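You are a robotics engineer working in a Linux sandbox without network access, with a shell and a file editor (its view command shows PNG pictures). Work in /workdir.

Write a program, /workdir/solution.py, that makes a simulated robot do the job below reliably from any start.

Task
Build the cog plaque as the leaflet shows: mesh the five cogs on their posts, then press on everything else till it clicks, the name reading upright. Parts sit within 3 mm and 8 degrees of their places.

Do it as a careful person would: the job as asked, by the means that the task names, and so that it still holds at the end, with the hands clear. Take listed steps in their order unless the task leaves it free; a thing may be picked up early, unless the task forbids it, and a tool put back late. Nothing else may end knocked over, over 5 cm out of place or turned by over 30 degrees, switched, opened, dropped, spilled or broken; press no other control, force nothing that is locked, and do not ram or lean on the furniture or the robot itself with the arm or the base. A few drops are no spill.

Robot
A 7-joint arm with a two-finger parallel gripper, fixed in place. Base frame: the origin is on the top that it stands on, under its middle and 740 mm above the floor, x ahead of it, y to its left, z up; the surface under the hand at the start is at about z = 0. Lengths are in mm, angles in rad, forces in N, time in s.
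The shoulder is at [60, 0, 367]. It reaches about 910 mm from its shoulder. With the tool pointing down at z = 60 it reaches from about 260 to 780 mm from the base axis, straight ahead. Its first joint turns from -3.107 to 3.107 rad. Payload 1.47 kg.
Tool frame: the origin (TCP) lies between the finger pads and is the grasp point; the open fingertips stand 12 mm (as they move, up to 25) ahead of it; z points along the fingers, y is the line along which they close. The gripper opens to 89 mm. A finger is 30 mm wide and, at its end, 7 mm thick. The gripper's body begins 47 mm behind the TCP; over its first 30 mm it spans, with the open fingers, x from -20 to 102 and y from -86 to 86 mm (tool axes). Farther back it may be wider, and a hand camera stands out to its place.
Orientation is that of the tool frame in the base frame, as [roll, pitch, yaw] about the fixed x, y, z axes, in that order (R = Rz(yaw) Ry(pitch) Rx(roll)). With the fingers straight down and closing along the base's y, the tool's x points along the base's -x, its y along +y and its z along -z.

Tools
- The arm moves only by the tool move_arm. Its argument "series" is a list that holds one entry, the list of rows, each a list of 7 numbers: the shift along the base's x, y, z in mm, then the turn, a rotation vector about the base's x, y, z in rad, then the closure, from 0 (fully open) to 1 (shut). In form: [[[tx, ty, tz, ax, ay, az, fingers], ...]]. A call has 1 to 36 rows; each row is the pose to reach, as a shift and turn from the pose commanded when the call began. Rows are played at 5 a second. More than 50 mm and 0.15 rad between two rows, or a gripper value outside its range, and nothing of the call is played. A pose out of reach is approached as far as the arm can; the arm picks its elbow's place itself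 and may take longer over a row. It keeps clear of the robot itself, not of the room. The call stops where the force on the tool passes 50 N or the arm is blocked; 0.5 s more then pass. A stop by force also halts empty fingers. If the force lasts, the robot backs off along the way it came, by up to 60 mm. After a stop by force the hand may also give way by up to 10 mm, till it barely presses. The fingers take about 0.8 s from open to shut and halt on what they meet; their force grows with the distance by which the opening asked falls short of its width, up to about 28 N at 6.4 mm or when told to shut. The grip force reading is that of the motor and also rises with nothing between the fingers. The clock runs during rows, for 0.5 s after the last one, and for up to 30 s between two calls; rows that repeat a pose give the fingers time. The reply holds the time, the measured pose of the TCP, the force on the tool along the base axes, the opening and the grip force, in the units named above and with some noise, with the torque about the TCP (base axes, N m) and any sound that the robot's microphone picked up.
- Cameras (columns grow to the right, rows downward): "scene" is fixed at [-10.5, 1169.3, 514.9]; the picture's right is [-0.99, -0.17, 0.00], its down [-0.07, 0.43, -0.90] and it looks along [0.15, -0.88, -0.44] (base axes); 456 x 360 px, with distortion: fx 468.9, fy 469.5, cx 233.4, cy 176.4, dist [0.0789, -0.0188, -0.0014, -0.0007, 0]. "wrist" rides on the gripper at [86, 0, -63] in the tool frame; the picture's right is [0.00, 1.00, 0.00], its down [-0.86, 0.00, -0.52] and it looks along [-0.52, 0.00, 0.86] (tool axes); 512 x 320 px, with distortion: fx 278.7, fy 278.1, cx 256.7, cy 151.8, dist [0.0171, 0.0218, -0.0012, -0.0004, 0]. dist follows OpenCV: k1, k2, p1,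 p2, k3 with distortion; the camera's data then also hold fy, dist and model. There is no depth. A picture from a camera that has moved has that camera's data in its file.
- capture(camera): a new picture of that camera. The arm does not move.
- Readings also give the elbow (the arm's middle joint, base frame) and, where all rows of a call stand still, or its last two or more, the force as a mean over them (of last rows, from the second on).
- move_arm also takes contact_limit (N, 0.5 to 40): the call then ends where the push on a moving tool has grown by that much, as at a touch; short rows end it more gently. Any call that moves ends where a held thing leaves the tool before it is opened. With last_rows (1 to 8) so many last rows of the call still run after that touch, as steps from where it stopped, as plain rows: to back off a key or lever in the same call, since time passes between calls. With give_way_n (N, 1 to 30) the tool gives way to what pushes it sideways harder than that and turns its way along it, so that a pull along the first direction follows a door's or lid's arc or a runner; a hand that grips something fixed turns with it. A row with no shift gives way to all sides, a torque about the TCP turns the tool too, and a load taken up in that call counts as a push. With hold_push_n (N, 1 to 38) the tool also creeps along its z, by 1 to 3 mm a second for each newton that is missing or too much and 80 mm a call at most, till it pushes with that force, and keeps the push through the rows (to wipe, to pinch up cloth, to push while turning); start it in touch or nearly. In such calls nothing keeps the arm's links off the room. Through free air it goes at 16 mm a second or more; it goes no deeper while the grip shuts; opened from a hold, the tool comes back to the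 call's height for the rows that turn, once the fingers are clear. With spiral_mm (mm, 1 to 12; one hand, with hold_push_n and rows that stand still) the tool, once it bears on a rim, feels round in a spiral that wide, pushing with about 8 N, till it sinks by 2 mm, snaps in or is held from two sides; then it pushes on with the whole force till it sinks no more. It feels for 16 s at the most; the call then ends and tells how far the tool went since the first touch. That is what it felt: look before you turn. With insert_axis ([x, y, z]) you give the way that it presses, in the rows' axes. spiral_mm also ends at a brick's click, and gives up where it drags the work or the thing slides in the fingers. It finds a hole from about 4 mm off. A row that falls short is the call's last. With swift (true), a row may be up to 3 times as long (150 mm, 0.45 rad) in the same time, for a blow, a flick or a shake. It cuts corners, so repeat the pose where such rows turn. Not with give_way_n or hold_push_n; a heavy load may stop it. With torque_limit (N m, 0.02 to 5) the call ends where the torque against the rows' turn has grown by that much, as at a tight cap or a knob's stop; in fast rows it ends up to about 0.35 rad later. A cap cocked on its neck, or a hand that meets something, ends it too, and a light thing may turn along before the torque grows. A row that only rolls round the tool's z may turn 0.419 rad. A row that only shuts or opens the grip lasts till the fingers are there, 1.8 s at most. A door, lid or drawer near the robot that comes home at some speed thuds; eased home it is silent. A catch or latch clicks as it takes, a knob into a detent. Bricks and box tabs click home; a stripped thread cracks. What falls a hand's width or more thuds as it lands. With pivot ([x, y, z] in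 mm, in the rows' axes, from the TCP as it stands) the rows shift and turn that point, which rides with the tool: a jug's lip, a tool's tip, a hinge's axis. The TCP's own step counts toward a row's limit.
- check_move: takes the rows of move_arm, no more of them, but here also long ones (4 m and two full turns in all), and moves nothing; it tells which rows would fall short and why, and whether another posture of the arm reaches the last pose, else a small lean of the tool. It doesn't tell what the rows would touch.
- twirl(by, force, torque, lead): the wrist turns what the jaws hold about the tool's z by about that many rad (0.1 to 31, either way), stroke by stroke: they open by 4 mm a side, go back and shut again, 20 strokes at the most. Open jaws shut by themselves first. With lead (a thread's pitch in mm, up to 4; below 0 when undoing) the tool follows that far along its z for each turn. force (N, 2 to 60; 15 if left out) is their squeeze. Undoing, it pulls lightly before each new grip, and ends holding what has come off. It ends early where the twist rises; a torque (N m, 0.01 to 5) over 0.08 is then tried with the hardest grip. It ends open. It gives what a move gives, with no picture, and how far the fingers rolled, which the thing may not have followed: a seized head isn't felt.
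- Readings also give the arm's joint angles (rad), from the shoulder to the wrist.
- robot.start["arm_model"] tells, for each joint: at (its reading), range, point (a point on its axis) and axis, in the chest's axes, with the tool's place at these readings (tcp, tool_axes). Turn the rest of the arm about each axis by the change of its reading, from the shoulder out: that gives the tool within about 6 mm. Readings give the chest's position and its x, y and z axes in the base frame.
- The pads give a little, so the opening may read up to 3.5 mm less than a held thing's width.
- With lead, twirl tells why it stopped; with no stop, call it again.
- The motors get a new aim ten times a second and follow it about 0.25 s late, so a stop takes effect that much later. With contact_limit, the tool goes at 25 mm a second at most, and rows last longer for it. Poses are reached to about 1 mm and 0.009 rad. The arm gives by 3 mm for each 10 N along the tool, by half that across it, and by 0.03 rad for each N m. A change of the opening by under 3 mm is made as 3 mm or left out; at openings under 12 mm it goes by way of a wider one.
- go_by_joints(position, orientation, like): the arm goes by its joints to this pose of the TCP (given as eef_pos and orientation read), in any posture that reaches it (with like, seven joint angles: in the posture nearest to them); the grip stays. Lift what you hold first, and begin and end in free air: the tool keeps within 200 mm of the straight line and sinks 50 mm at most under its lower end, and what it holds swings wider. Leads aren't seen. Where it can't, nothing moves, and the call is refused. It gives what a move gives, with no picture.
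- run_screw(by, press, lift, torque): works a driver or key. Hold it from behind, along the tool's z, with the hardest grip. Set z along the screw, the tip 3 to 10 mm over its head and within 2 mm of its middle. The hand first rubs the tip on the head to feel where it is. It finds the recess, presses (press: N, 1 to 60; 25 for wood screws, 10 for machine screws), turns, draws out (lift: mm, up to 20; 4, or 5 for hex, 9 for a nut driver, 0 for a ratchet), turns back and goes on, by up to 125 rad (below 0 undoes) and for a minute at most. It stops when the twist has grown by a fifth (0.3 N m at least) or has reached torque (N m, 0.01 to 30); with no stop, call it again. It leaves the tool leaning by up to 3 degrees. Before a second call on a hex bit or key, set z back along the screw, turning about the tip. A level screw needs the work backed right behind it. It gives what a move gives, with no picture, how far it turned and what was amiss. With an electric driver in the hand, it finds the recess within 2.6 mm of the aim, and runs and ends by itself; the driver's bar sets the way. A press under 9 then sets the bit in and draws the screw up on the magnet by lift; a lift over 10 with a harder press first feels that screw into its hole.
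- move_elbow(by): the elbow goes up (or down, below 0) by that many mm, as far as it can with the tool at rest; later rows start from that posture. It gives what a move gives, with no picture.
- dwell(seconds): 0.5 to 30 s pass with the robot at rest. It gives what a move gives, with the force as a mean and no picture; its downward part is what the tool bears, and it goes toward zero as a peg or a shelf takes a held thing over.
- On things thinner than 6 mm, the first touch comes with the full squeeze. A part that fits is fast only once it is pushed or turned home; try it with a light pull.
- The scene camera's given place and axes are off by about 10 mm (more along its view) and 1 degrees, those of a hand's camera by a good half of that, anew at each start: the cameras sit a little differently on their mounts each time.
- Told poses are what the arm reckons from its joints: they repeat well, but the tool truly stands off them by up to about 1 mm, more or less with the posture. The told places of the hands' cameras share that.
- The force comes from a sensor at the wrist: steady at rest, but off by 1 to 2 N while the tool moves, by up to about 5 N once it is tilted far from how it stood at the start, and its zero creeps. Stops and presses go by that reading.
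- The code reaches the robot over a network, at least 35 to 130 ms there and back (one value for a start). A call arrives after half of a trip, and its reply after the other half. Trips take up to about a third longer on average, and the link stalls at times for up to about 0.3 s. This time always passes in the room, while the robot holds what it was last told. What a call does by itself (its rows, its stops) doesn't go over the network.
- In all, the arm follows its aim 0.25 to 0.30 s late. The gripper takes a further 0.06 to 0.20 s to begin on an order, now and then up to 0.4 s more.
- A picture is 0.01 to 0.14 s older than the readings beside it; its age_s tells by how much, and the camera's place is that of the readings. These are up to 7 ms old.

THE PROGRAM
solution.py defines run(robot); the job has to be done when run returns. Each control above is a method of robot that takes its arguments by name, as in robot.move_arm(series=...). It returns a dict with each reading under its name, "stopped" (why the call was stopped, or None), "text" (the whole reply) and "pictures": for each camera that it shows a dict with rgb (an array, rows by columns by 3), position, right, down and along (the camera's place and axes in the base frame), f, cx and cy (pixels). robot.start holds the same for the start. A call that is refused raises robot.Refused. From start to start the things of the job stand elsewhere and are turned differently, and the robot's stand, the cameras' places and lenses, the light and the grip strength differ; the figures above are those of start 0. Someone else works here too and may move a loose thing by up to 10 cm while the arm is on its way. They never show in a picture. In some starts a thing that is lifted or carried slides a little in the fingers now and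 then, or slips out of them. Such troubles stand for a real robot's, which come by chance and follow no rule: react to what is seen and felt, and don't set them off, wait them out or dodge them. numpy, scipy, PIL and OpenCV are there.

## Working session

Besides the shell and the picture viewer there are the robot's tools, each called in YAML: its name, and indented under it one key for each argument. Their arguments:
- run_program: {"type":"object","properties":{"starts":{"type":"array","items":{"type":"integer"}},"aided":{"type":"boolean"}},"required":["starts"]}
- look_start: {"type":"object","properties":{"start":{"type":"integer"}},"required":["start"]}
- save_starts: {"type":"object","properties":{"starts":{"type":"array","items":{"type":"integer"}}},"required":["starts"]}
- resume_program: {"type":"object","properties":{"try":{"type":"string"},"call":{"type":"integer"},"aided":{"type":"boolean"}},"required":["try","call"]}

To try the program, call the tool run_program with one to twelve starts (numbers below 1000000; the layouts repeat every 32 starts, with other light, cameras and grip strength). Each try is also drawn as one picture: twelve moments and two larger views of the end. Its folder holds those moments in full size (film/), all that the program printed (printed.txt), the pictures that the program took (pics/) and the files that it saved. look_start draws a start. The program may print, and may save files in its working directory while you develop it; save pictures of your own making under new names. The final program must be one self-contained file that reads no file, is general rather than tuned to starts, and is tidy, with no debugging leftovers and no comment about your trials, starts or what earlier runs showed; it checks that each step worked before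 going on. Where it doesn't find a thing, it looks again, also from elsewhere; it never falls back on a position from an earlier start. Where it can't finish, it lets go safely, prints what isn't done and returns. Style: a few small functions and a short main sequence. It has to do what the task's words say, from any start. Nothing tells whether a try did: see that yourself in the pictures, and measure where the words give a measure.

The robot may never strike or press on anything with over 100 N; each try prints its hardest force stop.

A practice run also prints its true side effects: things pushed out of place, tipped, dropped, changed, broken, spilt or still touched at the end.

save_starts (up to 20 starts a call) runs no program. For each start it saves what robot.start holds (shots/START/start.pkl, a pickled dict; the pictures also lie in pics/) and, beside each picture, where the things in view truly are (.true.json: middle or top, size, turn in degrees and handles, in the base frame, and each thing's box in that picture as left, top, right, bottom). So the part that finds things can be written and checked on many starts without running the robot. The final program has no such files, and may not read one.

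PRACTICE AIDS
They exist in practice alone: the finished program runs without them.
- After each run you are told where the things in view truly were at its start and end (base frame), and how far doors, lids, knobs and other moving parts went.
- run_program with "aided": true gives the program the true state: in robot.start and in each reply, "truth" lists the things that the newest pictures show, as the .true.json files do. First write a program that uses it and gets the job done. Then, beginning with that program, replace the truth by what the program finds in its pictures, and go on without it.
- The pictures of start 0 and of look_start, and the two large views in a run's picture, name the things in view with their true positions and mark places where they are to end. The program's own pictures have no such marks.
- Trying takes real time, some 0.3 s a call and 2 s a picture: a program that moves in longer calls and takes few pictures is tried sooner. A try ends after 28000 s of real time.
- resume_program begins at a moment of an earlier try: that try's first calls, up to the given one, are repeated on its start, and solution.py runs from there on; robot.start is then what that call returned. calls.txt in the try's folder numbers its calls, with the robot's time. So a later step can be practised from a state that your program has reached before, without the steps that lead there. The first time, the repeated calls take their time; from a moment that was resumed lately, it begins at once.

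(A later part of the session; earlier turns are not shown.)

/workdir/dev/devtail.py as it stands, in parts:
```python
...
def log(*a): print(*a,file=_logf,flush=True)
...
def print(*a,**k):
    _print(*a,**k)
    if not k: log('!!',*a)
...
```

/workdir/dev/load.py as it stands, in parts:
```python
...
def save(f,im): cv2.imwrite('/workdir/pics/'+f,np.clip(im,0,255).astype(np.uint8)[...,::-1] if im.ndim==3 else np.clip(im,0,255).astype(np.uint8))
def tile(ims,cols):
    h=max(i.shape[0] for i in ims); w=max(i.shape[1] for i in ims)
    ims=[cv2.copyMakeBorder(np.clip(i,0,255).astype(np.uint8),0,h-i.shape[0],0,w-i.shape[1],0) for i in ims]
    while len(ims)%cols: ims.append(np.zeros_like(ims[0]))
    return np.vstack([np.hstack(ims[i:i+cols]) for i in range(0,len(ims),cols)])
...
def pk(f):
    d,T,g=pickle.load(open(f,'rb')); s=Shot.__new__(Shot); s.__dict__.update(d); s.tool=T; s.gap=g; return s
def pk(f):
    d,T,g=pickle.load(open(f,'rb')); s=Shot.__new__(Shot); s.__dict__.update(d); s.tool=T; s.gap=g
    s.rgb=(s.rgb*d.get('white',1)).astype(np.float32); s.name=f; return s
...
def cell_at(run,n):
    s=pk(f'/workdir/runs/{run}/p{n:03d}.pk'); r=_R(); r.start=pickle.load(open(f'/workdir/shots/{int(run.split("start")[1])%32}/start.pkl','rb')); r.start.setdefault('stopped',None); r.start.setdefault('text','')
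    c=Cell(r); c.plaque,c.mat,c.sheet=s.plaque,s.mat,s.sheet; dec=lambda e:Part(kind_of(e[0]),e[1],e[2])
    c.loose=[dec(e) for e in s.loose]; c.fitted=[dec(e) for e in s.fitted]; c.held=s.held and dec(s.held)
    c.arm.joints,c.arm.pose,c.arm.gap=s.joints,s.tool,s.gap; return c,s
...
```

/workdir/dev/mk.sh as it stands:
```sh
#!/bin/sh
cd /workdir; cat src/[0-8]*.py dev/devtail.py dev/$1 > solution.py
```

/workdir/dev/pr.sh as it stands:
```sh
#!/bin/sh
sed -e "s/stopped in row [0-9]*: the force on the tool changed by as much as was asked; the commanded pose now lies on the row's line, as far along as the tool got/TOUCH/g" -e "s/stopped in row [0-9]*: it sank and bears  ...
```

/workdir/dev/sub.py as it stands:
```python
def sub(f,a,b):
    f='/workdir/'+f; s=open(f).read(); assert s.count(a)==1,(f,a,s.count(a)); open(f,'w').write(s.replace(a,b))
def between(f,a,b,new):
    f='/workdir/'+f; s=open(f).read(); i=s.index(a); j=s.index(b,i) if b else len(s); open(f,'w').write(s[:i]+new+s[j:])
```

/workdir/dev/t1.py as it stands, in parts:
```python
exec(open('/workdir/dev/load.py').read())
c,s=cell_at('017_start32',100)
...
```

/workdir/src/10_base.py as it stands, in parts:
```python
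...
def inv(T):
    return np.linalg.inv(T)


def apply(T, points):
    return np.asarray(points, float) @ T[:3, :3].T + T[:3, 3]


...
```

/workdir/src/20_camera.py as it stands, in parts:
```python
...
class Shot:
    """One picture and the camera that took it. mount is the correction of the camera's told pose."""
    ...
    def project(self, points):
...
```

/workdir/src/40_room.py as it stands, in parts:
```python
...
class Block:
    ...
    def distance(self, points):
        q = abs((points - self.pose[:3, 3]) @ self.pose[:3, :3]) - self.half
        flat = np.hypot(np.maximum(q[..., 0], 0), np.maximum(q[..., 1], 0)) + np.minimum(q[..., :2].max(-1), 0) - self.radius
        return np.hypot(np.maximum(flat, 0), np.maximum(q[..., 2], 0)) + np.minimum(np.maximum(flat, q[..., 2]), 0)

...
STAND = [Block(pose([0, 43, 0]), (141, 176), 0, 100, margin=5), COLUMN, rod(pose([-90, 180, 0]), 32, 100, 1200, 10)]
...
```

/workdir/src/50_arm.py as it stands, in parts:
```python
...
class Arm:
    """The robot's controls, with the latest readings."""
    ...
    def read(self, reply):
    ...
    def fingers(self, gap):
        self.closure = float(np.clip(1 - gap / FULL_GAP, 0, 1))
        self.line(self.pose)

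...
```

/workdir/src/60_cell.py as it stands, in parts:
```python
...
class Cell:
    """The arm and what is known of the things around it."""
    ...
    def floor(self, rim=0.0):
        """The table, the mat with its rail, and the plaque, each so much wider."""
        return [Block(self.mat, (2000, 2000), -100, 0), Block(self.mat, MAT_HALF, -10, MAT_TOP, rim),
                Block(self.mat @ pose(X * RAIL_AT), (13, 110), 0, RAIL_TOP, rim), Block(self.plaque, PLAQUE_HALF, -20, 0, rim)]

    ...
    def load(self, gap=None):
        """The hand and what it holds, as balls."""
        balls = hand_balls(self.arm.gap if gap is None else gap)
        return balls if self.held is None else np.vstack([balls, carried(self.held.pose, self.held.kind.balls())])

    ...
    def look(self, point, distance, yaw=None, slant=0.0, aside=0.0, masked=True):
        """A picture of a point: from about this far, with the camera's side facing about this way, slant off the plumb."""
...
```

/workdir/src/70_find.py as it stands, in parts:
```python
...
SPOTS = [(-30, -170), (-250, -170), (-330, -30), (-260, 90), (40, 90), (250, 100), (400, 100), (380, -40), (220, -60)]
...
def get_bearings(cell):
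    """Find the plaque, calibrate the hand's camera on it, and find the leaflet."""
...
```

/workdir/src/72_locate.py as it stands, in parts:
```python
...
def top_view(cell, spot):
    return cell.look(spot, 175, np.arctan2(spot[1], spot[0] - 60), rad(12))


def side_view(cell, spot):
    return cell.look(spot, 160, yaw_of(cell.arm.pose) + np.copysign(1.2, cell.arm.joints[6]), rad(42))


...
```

```bash
cd /workdir; sh dev/pr.sh runs/018_start1/log.txt | sed 's/np.float64//g' | cut -c1-200 | tail -n 130
```

```text
bearings 39.8 [-2.9 2.7 4.7 0.4 -0.1 -0.8] [278.7 273.5 20.3 0. 0. -89.4] True
survey 65.1 ['copper cog']
== dial (64.2, -52) 65.1
examine 18 [(0.56), (0.43)] tilt 4
at [303.3 88.8 11.3] tilt 0 yaw -89.4 pitch 0 [-0. 0. 27.] 46 True
last look 20 0.44 [ 0.8 -0.4 -0. ]
short 0.0 shut t 118.2 [304.2 88.4 33.3] F [0.4 0. 0.8] gap 33.6 27.5 
in hand 21 0.49 [-0.5 1.5 0. ] [-0. -0.4 0.4] [ 0. -0. 27. 65.4 167.6 0. ]
marks [0.9 1. ]
engage beside 0.1 above 0.1 [ 0. -0.1 -5.9 -0.5 0.2 -0.1] t 126.5 [226.4 209.8 47.1] F [-0.5 0.1 3. ] gap 33.6 27.9 ['went: [0.0, -0.2, -0.9]', 'heard: snap', 'SANK']
== name plate (-14, -56) 129.4
examine 41 [(0.54), (0.55)] tilt 4
!! the name plate cannot be gripped; trying again
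== name plate (-14, -56) 250.0
examine 43 [(0.55), (0.56)] tilt 4
!! the name plate cannot be gripped; trying again
== name plate (-14, -56) 255.9
examine 45 [(0.54), (0.55)] tilt 4
!! the name plate cannot be gripped; trying again
== name plate (-14, -56) 260.6
examine 47 [(0.55), (0.55)] tilt 4
!! the name plate cannot be gripped; trying again
== name plate (-14, -56) 265.4
examine 49 [(0.54), (0.55)] tilt 5
!! the name plate cannot be gripped; trying again
== name plate (-14, -56) 270.3
examine 51 [(0.54), (0.56)] tilt 4
!! the name plate cannot be gripped; trying again
== name plate (-14, -56) 275.2
examine 53 [(0.55), (0.55)] tilt 4
!! the name plate cannot be gripped; trying again
== name plate (-14, -56) 278.9
examine 55 [(0.55), (0.56)] tilt 4
!! the name plate cannot be gripped; trying again
!! GAVE UP the name plate could not be fitted
== pearl pin (116, 70) 283.7
examine 57 [(0.53), (0.5)] tilt 86
at [ 373.5 -129.8 7.8] tilt 91 yaw -76.2 pitch 76 [-7.4 0. 22.8] 27 False
last look 59 0.41 [ 0.6 0.2 -0.1]
short 0.3 shut t 301.0 [ 375. -129.7 28.6] F [0.1 0.3 0.8] gap 14.8 28.1 
in hand 60 0.34 [-0. 0.9 0.1] [0.1 0.7 0.1] [ -7.1 0. 23.2 140.3 2.9 110.4]
== pearl pin (116, 70) 320.1
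examine 61 [(0.59), (0.5)] tilt 90
at [355.3 572.8 13.9] tilt 91 yaw -37.4 pitch 106 [-17.3 0. 16.2] 27 False
last look 63 0.53 [ 0.3 -0.5 -0.1]
short 0.9 shut t 334.9 [355. 572.2 34.9] F [ 0.5 -0.1 1.3] gap 14.8 28.2 
in hand 64 0.45 [0.2 0.7 0.5] [ 0.2 2.7 -0.3] [-16.7 -0. 17.1 105.5 5.2 140.2]
== pearl pin (116, 70) 343.5
examine 65 [(0.57), (0.47)] tilt 90
at [353.6 576.1 13.9] tilt 91 yaw -145.3 pitch 106 [-17.3 -0. 16.2] 27 False
last look 67 0.55 [ 0.5 -0.5 -0.1]
short 0.6 shut t 359.1 [354.1 576.8 35.3] F [0.3 0.4 1.6] gap 14.8 28.0 
in hand 68 0.36 [0.5 1.6 0.3] [ 0.1 1.8 -0.1] [ -18.2 -0. 17.2 -108.2 0.4 -143.5]
== pearl pin (116, 70) 366.9
examine 69 [(0.54), (0.5)] tilt 90
at [354.6 574.5 13.9] tilt 91 yaw 169.9 pitch 106 [-17.3 0. 16.2] 27 False
last look 71 0.55 [ 0.6 -0.8 -0.1]
short 0.6 shut t 381.7 [355. 574.6 35.1] F [ 0.1 -0. 1.4] gap 14.8 27.7 
in hand 72 0.36 [0.3 1. 0.4] [0.1 2.4 0. ] [ -17.8 0. 17.1 -106.6 3.1 -141.7]
== pearl pin (116, 70) 390.2
examine 73 [(0.58), (0.51)] tilt 90
at [356. 574.7 13.8] tilt 91 yaw 168.0 pitch 106 [-17.3 -0. 16.2] 27 False
last look 75 0.56 [ 0.2 -0.4 -0.1]
short 0.8 shut t 404.5 [355.5 574.2 34.8] F [0.8 0.4 1.1] gap 14.8 28.1 
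in hand 76 0.38 [0.5 0.7 0.5] [-0. 2.7 -0.1] [ -16.6 0. 17.2 -107. 3.2 -141.3]
== pearl pin (116, 70) 412.7
examine 77 [(0.57), (0.49)] tilt 89
at [354.7 574.9 13.9] tilt 91 yaw -70.8 pitch 84 [-24.7 0. 22. ] 27 True
last look 79 0.38 [ 0.3 0.7 -0.1]
short 0.3 shut t 426.5 [362.4 589.4 33.5] F [-0. 0.4 1.4] gap 14.8 28.4 
in hand 80 0.51 [-1. 2.1 -0. ] [-0.1 -0.5 -0. ] [-25.2 -0. 22.6 133. 0.9 120.5]
marks [2.3 2.3 2.3]
plaque again [-0.1 -0.6 -0.4 0. 0. 0.1]
!! the pearl pin cannot be brought to its place as it is held; trying again
in hand 82 0.49 [-0.1 1.6 0.1] [ 0.1 0.7 -0. ] [-25.8 2.1 21.7 132.6 1. 121. ]
== pearl pin (116, 70) 455.2
examine 83 [(0.58), (0.5)] tilt 90
at [355.1 573.9 13.9] tilt 91 yaw 175.6 pitch 106 [-17.3 -0. 16.2] 27 False
last look 85 0.54 [ 0.1 -0.6 -0.1]
short 0.5 shut t 470.2 [355.3 573.7 35.1] F [ 0.6 -0.1 1.6] gap 14.8 27.9 
in hand 86 0.41 [0.4 1. 0.5] [ 0.1 2.8 -0.3] [ -17.4 -0. 17.2 -107.4 2. -142.3]
== pearl pin (116, 70) 478.7
examine 87 [(0.56), (0.49)] tilt 90
at [354.9 574.8 13.9] tilt 91 yaw -159.9 pitch 106 [-17.3 0. 16.2] 27 False
last look 89 0.56 [ 0.1 -0.5 -0.1]
short 0.8 shut t 492.9 [354.6 574.9 35. ] F [ 0.7 -0.2 1.3] gap 14.8 28.2 
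in hand 90 0.40 [0.5 1. 0.4] [0. 2.5 0.1] [ -17.4 -0. 17. -107.4 1.2 -143.2]
!! GAVE UP the pearl pin could not be fitted
== pearl pin (116, -70) 501.3
examine 91 [(0.57), (0.49)] tilt 90
at [352.1 576. 13.9] tilt 91 yaw 173.7 pitch 84 [-24.7 0. 22. ] 27 True
last look 93 0.4 [ 0.6 0.7 -0.1]
short 0.5 shut t 515.5 [360.2 590.6 33.5] F [ 0.7 -0.3 1.3] gap 14.8 27.9 
in hand 94 0.44 [-1.6 1.5 -0. ] [-0. -0.4 -0.1] [ -25.2 -0. 22.7 -132.6 2.6 -119.5]
marks [0.7 0.9 0.9 1.5 1.3 1.1 1. 1. 0.4 0.3 0.4]
engage beside 1.9 above -2.1 [ 0.5 -1.3 -10.1 -0.3 -2.8 0.5] t 540.1 [208.9 140.7 40.8] F [ 0.8 -0.3 4.9] gap 14.8 27.7 ['went: [1.0, -2.3, -2.6]', 'SANK']
final 95 552.4 clicks 2
```

```bash
cd /workdir; python - <<'E'
exec(open('/workdir/dev/load.py').read())
ims=[]
for n in (22,23,24,25,26,27,28,29,30,40,41,42):
    s=pk(f'runs/018_start1/p{n:03d}.pk'); im=np.clip(s.rgb,0,255).astype(np.uint8).copy()
    im[s.hidden>0]=im[s.hidden>0]*0.7+np.array([60,0,0])
    u,v=s.project(np.array([107,246,5.])); cv2.circle(im,(int(u),int(v)),25,(0,255,0)); cv2.putText(im,str(n),(5,15),0,.5,(255,255,0))
    ims.append(im)
save('a.png',tile(ims,3))
c,_=cell_at('018_start1',22); print([(p.kind.name,p.middle) for p in c.loose])
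E
```

```text
[('crank knob', array([252.97,  40.64,  11.4 ])), ('rose cap', array([290.51,  14.58,  20.31])), ('rose cap', array([135.71, 409.15,   9.82])), ('rose cap', array([380.43,  63.4 ,  20.13])), ('rose cap', array([190.44, 529.03,  19.1 ])), ('rose cap', array([ 50.5 , 431.08,   6.25])), ('teal cog', array([257.14, 466.03,  16.7 ])), ('brass cog', array([359.75, 466.06,  19.15])), ('pearl pin', array([303.18, -46.96,  11.66])), ('pearl pin', array([302.94, -91.67,  13.35])), ('pearl pin', array([417.94, -51.42,   5.82])), ('pearl pin', array([ 373.21, -136.52,    7.95])), ('iron cog', array([182.1 , 601.57,  13.31])), ('steel cog', array([272.59, 591.39,  14.56]))]
```

View /workdir/pics/a.png

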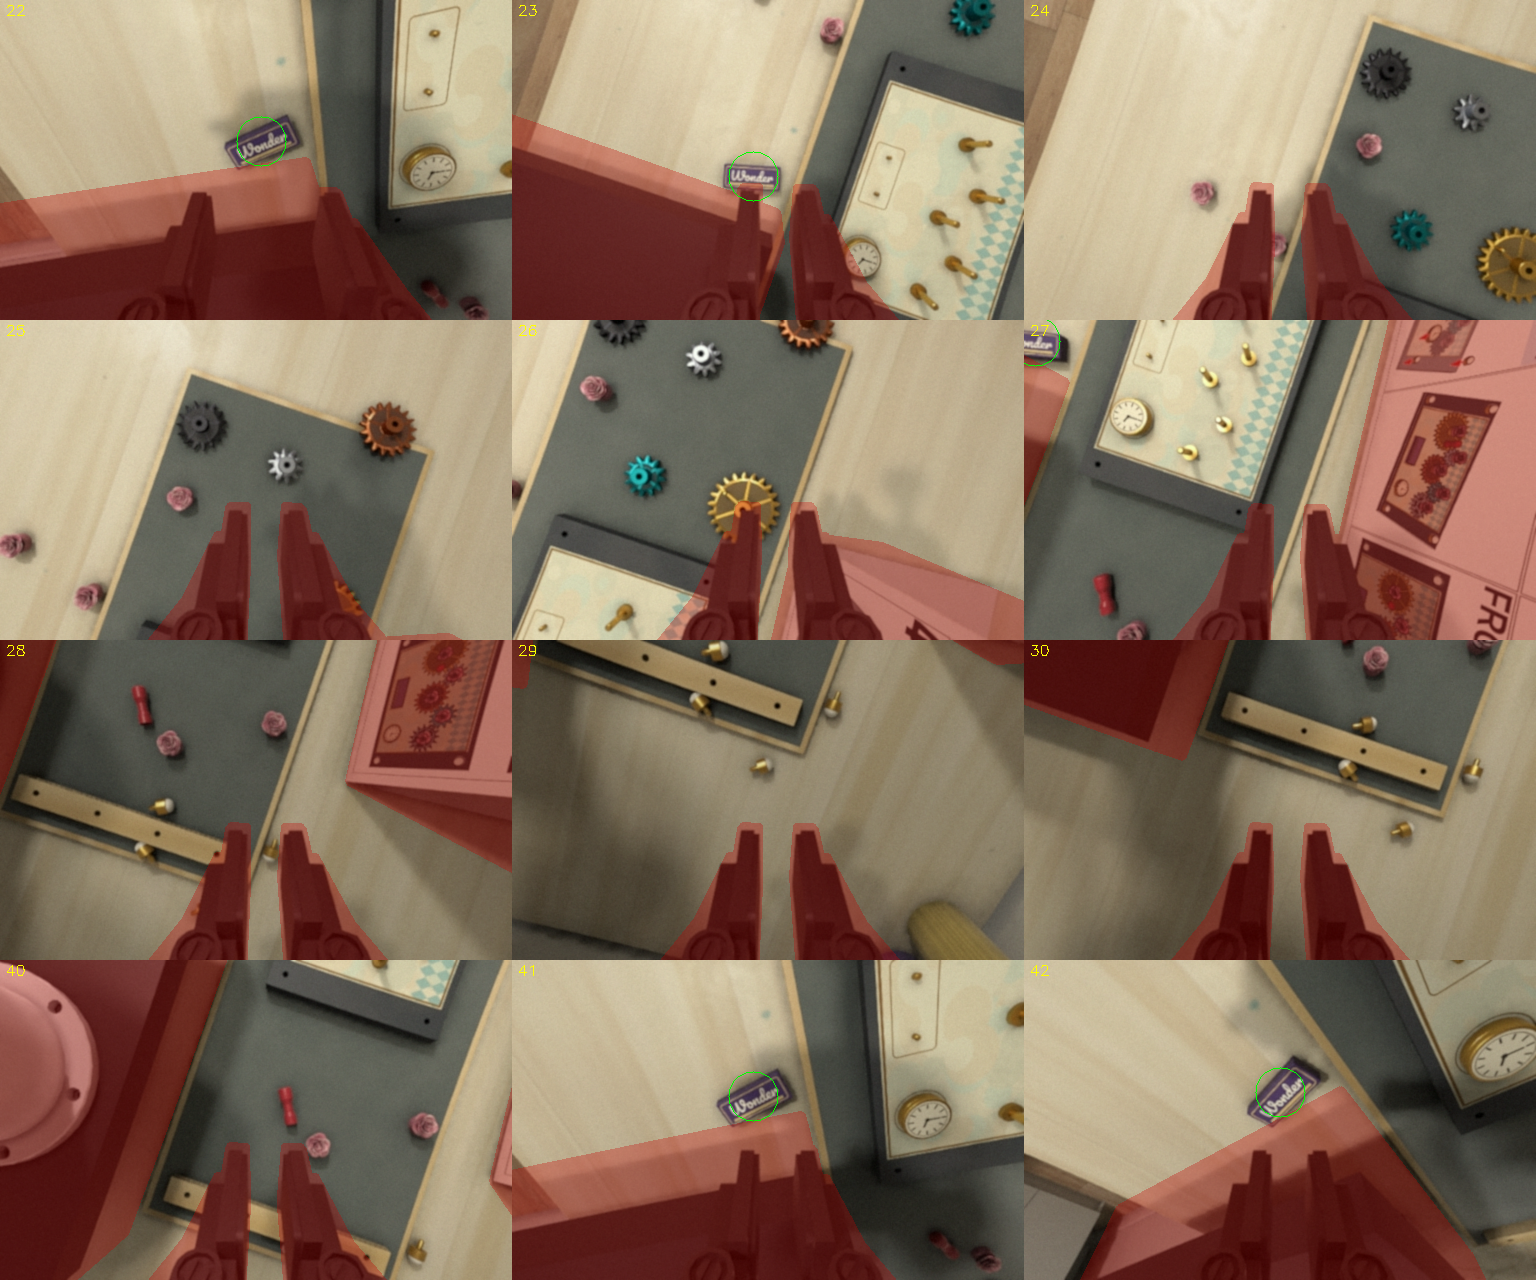

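```bash
cd /workdir; python - <<'E'
import json
d=json.load(open('shots/1/pics/000_scene.true.json')); print(d.keys()); 
for t in d['things']: print(t)
E
```

```text
dict_keys(['time_s', 'things'])
{'name': 'brass cog', 'centre': [359.0, 467.0, 15.0], 'size': [71.0, 71.0, 17.0], 'yaw': 158.0, 'tilt': 0, 'foot_top_z': [6.0, 23.0], 'box': [103, 206, 141, 227]}
{'name': 'steel cog', 'centre': [274.0, 593.0, 15.0], 'size': [35.0, 34.0, 17.0], 'yaw': 150.0, 'tilt': 0, 'foot_top_z': [6.0, 23.0], 'box': [96, 251, 119, 268]}
{'name': 'copper cog', 'centre': [357.0, 660.0, 14.0], 'size': [56.0, 56.0, 17.0], 'yaw': -110.0, 'tilt': 11, 'foot_top_z': [-2.0, 29.0], 'box': [20, 252, 57, 280]}
{'name': 'teal cog', 'centre': [257.0, 465.0, 15.0], 'size': [41.0, 41.0, 17.0], 'yaw': -21.0, 'tilt': 0, 'foot_top_z': [6.0, 23.0], 'box': [154, 221, 177, 237]}
{'name': 'iron cog', 'centre': [183.0, 603.0, 15.0], 'size': [50.0, 50.0, 17.0], 'yaw': 28.0, 'tilt': 0, 'foot_top_z': [6.0, 23.0], 'box': [129, 270, 163, 293]}
{'name': 'pink rose cap', 'centre': [50.0, 434.0, 9.0], 'size': [22.0, 23.0, 19.0], 'yaw': 6.0, 'tilt': 0, 'foot_top_z': [0.0, 19.0], 'box': [267, 247, 279, 262]}
{'name': 'pink rose cap', 'centre': [380.0, 66.0, 15.0], 'size': [22.0, 23.0, 19.0], 'yaw': 68.0, 'tilt': 0, 'foot_top_z': [6.0, 25.0], 'box': [219, 145, 228, 153]}
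{'name': 'pink rose cap', 'centre': [188.0, 530.0, 15.0], 'size': [22.0, 23.0, 19.0], 'yaw': 127.0, 'tilt': 0, 'foot_top_z': [6.0, 25.0], 'box': [166, 247, 180, 262]}
{'name': 'pink rose cap', 'centre': [292.0, 16.0, 15.0], 'size': [22.0, 23.0, 19.0], 'yaw': 31.0, 'tilt': 0, 'foot_top_z': [6.0, 25.0], 'box': [259, 145, 268, 154]}
{'name': 'pink rose cap', 'centre': [134.0, 409.0, 9.0], 'size': [22.0, 23.0, 19.0], 'yaw': -5.0, 'tilt': 0, 'foot_top_z': [0.0, 19.0], 'box': [232, 228, 244, 241]}
{'name': 'pearl pin', 'centre': [303.0, -45.0, 13.0], 'size': [15.0, 15.0, 24.0], 'yaw': 113.0, 'tilt': 91, 'foot_top_z': [5.0, 22.0], 'box': [266, 140, 274, 145]}
{'name': 'pearl pin', 'centre': [373.0, -129.0, 7.0], 'size': [15.0, 15.0, 24.0], 'yaw': -53.0, 'tilt': 91, 'foot_top_z': [-3.0, 18.0], 'box': [258, 130, 266, 134]}
{'name': 'pearl pin', 'centre': [419.0, -51.0, 7.0], 'size': [15.0, 15.0, 24.0], 'yaw': -91.0, 'tilt': 91, 'foot_top_z': [0.0, 15.0], 'box': [232, 134, 238, 139]}
{'name': 'crank knob', 'centre': [253.0, 42.0, 12.0], 'size': [13.0, 13.0, 36.0], 'yaw': -147.0, 'tilt': 89, 'foot_top_z': [3.0, 21.0], 'box': [270, 152, 275, 162]}
{'name': 'clock dial', 'centre': [304.0, 90.0, 11.0], 'size': [34.0, 34.0, 10.0], 'yaw': -90.0, 'tilt': 0, 'foot_top_z': [6.0, 16.0], 'box': [238, 155, 251, 163]}
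{'name': 'name plate', 'centre': [107.0, 246.0, 5.0], 'size': [56.0, 24.0, 10.0], 'yaw': 15.0, 'tilt': 0, 'foot_top_z': [0.0, 10.0], 'box': [275, 199, 305, 212]}
```

```bash
cd /workdir; cat > dev/g1.py <<'E'
TRUTH={}
_rd0=Arm.read
def _rd1(self,reply):
    tr=reply.get('truth') or []
    for t in (tr['things'] if isinstance(tr,dict) else tr):
        old=[k for k,u in TRUTH.items() if u['name']==t['name'] and np.linalg.norm(np.subtract(u['centre'],t['centre']))<12]
        TRUTH[old[0] if old else len(TRUTH)]=t
    return _rd0(self,reply)
Arm.read=_rd1
def _shot(self,camera='wrist'):
    r=self.robot.capture(camera=camera); _rd1(self,r); return Shot(r['pictures'][camera], self.mount if camera=='wrist' else np.eye(4))
Arm.shot=_shot
def run(robot):
    cell=Cell(robot); out={}
    try:
        get_bearings(cell); cell.arm.fingers(14)
        out['survey']=[cell.look(apply(cell.mat,[x,y,10]),320).n for x,y in SPOTS]
        out['truth0']=list(TRUTH.values()); todo=[]
        for t in out['truth0']:
            n,c,tilt=t['name'],np.array(t['centre']),t['tilt']; size=max(t['size'])/2
            near=min([cell.floor()[2].distance(c),STAND[0].distance(c)-45,cell.floor()[3].distance(c)]+[np.linalg.norm(c-u['centre'])-max(u['size'])/2 for u in out['truth0'] if u is not t])-size
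            rests={'pin':(0,91,121),'kno':(90,)}.get(n.split()[-1][:3],(0,))
            odd=min(abs(tilt-r) for r in rests)
            w=(odd>2)*(1+0.001*odd)+(near<12)*1.2
            if w: todo.append((w-0.7*('cog' in n),t))
        todo=sorted([t for w,t in sorted(todo,key=lambda a:-a[0])[:5]],key=lambda t:-apply(inv(cell.mat),t['centre'])[0]); out['close']=[]
        for t in todo:
            try: out['close'].append((t,top_view(cell,np.array(t['centre'])).n,side_view(cell,np.array(t['centre'])).n))
            except Trouble as e: log('no view',t['name'],t['centre'],e)
    except Trouble as e: print(e)
    out['truth']=list(TRUTH.values()); out['mount']=cell.arm.mount; pickle.dump(out,open('data.pk','wb'))
E
sh dev/mk.sh g1.py
```

```text
(no output)
```

run_program:
  starts: [2,3]
  aided: true

```text
start 2: the program crashed; ended at 0 s after 1 calls; force stops 0; side effects: none; picture: runs/019_start2/film.png
truly, at the start (base frame, mm): brass cog middle [637.0, -354.0, 15.0], turned 88.0 degrees; steel cog middle [819.0, -286.0, 12.0], turned 68.0 degrees; copper cog middle [792.0, -388.0, 15.0], turned -79.0 degrees; teal cog middle [615.0, -257.0, 15.0], turned -111.0 degrees; iron cog middle [757.0, -158.0, 15.0], turned 49.0 degrees; pink rose cap middle [561.0, -77.0, 9.0], turned -132.0 degrees; pink rose cap middle [343.0, -395.0, 15.0], turned -24.0 degrees; pink rose cap middle [500.0, -157.0, 15.0], turned 163.0 degrees; pink rose cap middle [122.0, -388.0, 15.0], turned -159.0 degrees; pink rose cap middle [458.0, -156.0, 15.0], turned -11.0 degrees; pearl pin middle [141.0, -339.0, 13.0], turned 35.0 degrees; pearl pin middle [104.0, -465.0, 8.0], turned 45.0 degrees; pearl pin middle [51.0, -284.0, 13.0], turned -152.0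 degrees; pearl pin middle [158.0, -293.0, 13.0], turned -69.0 degrees; crank knob middle [57.0, -220.0, 12.0], turned -98.0 degrees; clock dial middle [204.0, -281.0, 11.0], turned 72.0 degrees
truly, at the end (base frame, mm): brass cog middle [637.0, -354.0, 15.0], turned 88.0 degrees; steel cog middle [819.0, -286.0, 12.0], turned 68.0 degrees; copper cog middle [792.0, -388.0, 15.0], turned -79.0 degrees; teal cog middle [615.0, -257.0, 15.0], turned -111.0 degrees; iron cog middle [757.0, -158.0, 15.0], turned 49.0 degrees; pink rose cap middle [561.0, -77.0, 9.0], turned -132.0 degrees; pink rose cap middle [343.0, -395.0, 15.0], turned -24.0 degrees; pink rose cap middle [500.0, -157.0, 15.0], turned 163.0 degrees; pink rose cap middle [122.0, -388.0, 15.0], turned -159.0 degrees; pink rose cap middle [458.0, -156.0, 15.0], turned -11.0 degrees; pearl pin middle [141.0, -339.0, 13.0], turned 35.0 degrees; pearl pin middle [104.0, -465.0, 8.0], turned 45.0 degrees; pearl pin middle [51.0, -284.0, 13.0], turned -152.0 degrees; pearl pin middle [158.0, -293.0, 13.0], turned -69.0 degrees; crank knob middle [57.0, -220.0, 12.0], turned -98.0 degrees; clock dial middle [204.0, -281.0, 11.0], turned 72.0 degrees
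Traceback (most recent call last):
  File "solution.py", line 1650, in run
    get_bearings(cell); cell.arm.fingers(14)
    ~~~~~~~~~~~~^^^^^^
  File "solution.py", line 978, in get_bearings
    cell.lay_out(facing_away(find_plaque(arm.shot("scene"), (150, 0, PLAQUE_TOP), 750, 5)[0]))
                                         ~~~~~~~~^^^^^^^^^
  File "solution.py", line 1645, in _shot
    r=self.robot.capture(camera=camera); _rd1(self,r); return Shot(r['pictures'][camera], self.mount if camera=='wrist' else np.eye(4))
                                         ~~~~^^^^^^^^
  File "solution.py", line 1642, in _rd1
    return _rd0(self,reply)
  File "solution.py", line 1621, in _rd
    st=_read(self,reply)
  File "solution.py", line 767, in read
    self.pose = pose(reply["eef_pos"], Rotation.from_euler("xyz", reply["orientation"]).as_rotvec())
                     ~~~~~^^^^^^^^^^^
KeyError: 'eef_pos'

start 3: the program crashed; ended at 0 s after 1 calls; force stops 0; side effects: none; picture: runs/019_start3/film.png
truly, at the start (base frame, mm): brass cog middle [525.0, -349.0, 15.0], turned 180.0 degrees; steel cog middle [666.0, -144.0, 13.0], turned 40.0 degrees; copper cog middle [619.0, -406.0, 15.0], turned 13.0 degrees; teal cog middle [515.0, -257.0, 15.0], turned -111.0 degrees; iron cog middle [708.0, -257.0, 14.0], turned 27.0 degrees; pink rose cap middle [431.0, -106.0, 9.0], turned 22.0 degrees; pink rose cap middle [123.0, -379.0, 15.0], turned -123.0 degrees; pink rose cap middle [595.0, -215.0, 15.0], turned -73.0 degrees; pink rose cap middle [40.0, -343.0, 15.0], turned -15.0 degrees; pink rose cap middle [243.0, -104.0, 9.0], turned -166.0 degrees; pearl pin middle [4.0, -217.0, 13.0], turned -29.0 degrees; pearl pin middle [82.0, -311.0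, 13.0], turned 95.0 degrees; pearl pin middle [44.0, -385.0, 13.0], turned 46.0 degrees; crank knob middle [25.0, -294.0, 12.0], turned 88.0 degrees; clock dial middle [156.0, -300.0, 11.0], turned 114.0 degrees; name plate middle [104.0, -218.0, 11.0], turned 154.0 degrees
truly, at the end (base frame, mm): brass cog middle [525.0, -349.0, 15.0], turned 180.0 degrees; steel cog middle [666.0, -144.0, 13.0], turned 40.0 degrees; copper cog middle [619.0, -406.0, 15.0], turned 13.0 degrees; teal cog middle [515.0, -257.0, 15.0], turned -111.0 degrees; iron cog middle [708.0, -257.0, 14.0], turned 27.0 degrees; pink rose cap middle [431.0, -106.0, 9.0], turned 22.0 degrees; pink rose cap middle [123.0, -379.0, 15.0], turned -123.0 degrees; pink rose cap middle [595.0, -215.0, 15.0], turned -73.0 degrees; pink rose cap middle [40.0, -343.0, 15.0], turned -15.0 degrees; pink rose cap middle [243.0, -104.0, 9.0], turned -166.0 degrees; pearl pin middle [4.0, -217.0, 13.0], turned -29.0 degrees; pearl pin middle [82.0, -311.0, 13.0], turned 95.0 degrees; pearl pin middle [44.0, -385.0, 13.0], turned 46.0 degrees; crank knob middle [25.0, -294.0, 12.0], turned 88.0 degrees; clock dial middle [156.0, -300.0, 11.0], turned 114.0 degrees; name plate middle [104.0, -218.0, 11.0], turned 154.0 degrees
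Traceback (most recent call last):
  File "solution.py", line 1650, in run
    get_bearings(cell); cell.arm.fingers(14)
    ~~~~~~~~~~~~^^^^^^
  File "solution.py", line 978, in get_bearings
    cell.lay_out(facing_away(find_plaque(arm.shot("scene"), (150, 0, PLAQUE_TOP), 750, 5)[0]))
                                         ~~~~~~~~^^^^^^^^^
  File "solution.py", line 1645, in _shot
    r=self.robot.capture(camera=camera); _rd1(self,r); return Shot(r['pictures'][camera], self.mount if camera=='wrist' else np.eye(4))
                                         ~~~~^^^^^^^^
  File "solution.py", line 1642, in _rd1
    return _rd0(self,reply)
  File "solution.py", line 1621, in _rd
    st=_read(self,reply)
  File "solution.py", line 767, in read
    self.pose = pose(reply["eef_pos"], Rotation.from_euler("xyz", reply["orientation"]).as_rotvec())
                     ~~~~~^^^^^^^^^^^
KeyError: 'eef_pos'
```

```bash
cd /workdir; for r in runs/019*; do cat $r/log.txt; python - <<E
import pickle
d=pickle.load(open('$r/data.pk','rb')); print(len(d['truth0']),len(d['truth']),d['survey'],[(t['name'],t['tilt'],a,b) for t,a,b in d['close']])
E
done
```

```text
Traceback (most recent call last):
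  File "<stdin>", line 2, in <module>
FileNotFoundError: [Errno 2] No such file or directory: 'runs/019_start2/data.pk'
Traceback (most recent call last):
  File "<stdin>", line 2, in <module>
FileNotFoundError: [Errno 2] No such file or directory: 'runs/019_start3/data.pk'
```

```bash
cd /workdir; python - <<'E'
exec(open('/workdir/dev/sub.py').read())
sub('dev/g1.py',"    return _rd0(self,reply)\n","    return _rd0(self,reply) if 'eef_pos' in reply else None\n")
E
sh dev/mk.sh g1.py
```

```text
(no output)
```

run_program:
  starts: [2]
  aided: true

```text
start 2: the program ran to its end; ended at 94 s after 61 calls; force stops 0; side effects: none; picture: runs/020_start2/film.png
truly, at the start (base frame, mm): brass cog middle [637.0, -354.0, 15.0], turned 88.0 degrees; steel cog middle [819.0, -286.0, 12.0], turned 68.0 degrees; copper cog middle [792.0, -388.0, 15.0], turned -79.0 degrees; teal cog middle [615.0, -257.0, 15.0], turned -111.0 degrees; iron cog middle [757.0, -158.0, 15.0], turned 49.0 degrees; pink rose cap middle [561.0, -77.0, 9.0], turned -132.0 degrees; pink rose cap middle [343.0, -395.0, 15.0], turned -24.0 degrees; pink rose cap middle [500.0, -157.0, 15.0], turned 163.0 degrees; pink rose cap middle [122.0, -388.0, 15.0], turned -159.0 degrees; pink rose cap middle [458.0, -156.0, 15.0], turned -11.0 degrees; pearl pin middle [141.0, -339.0, 13.0], turned 35.0 degrees; pearl pin middle [104.0, -465.0, 8.0], turned 45.0 degrees; pearl pin middle [51.0, -284.0, 13.0], turned -152.0 degrees; pearl pin middle [158.0, -293.0, 13.0], turned -69.0 degrees; crank knob middle [57.0, -220.0, 12.0], turned -98.0 degrees; clock dial middle [204.0, -281.0, 11.0], turned 72.0 degrees
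truly, at the end (base frame, mm): brass cog middle [637.0, -354.0, 15.0], turned 88.0 degrees; steel cog middle [819.0, -286.0, 12.0], turned 68.0 degrees; copper cog middle [792.0, -388.0, 15.0], turned -79.0 degrees; teal cog middle [615.0, -257.0, 15.0], turned -111.0 degrees; iron cog middle [757.0, -158.0, 15.0], turned 49.0 degrees; pink rose cap middle [561.0, -77.0, 9.0], turned -132.0 degrees; pink rose cap middle [343.0, -395.0, 15.0], turned -24.0 degrees; pink rose cap middle [500.0, -157.0, 15.0], turned 163.0 degrees; pink rose cap middle [122.0, -388.0, 15.0], turned -159.0 degrees; pink rose cap middle [458.0, -156.0, 15.0], turned -11.0 degrees; pearl pin middle [141.0, -339.0, 13.0], turned 35.0 degrees; pearl pin middle [104.0, -465.0, 8.0], turned 45.0 degrees; pearl pin middle [51.0, -284.0, 13.0], turned -152.0 degrees; pearl pin middle [158.0, -293.0, 13.0], turned -69.0 degrees; crank knob middle [57.0, -220.0, 12.0], turned -98.0 degrees; clock dial middle [204.0, -281.0, 11.0], turned 72.0 degrees
```

```bash
cd /workdir; for r in runs/020*; do cat $r/log.txt; python - <<E
import pickle
d=pickle.load(open('$r/data.pk','rb')); print(len(d['truth0']),len(d['truth']),d['survey'],[(t['name'],t['tilt'],a,b) for t,a,b in d['close']])
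E
done
```

```text
refused [-0.7  0.2  0.   2.8  2.1 -0.4 -0.2] [-1.4 -0.1  0.   3.1  1.3  0.1  1.2]
16 16 [9, 10, 11, 12, 13, 14, 15, 16, 17] [('pearl pin', 91, 18, 19), ('crank knob', 89, 20, 21), ('steel cog', 12, 22, 23)]
```

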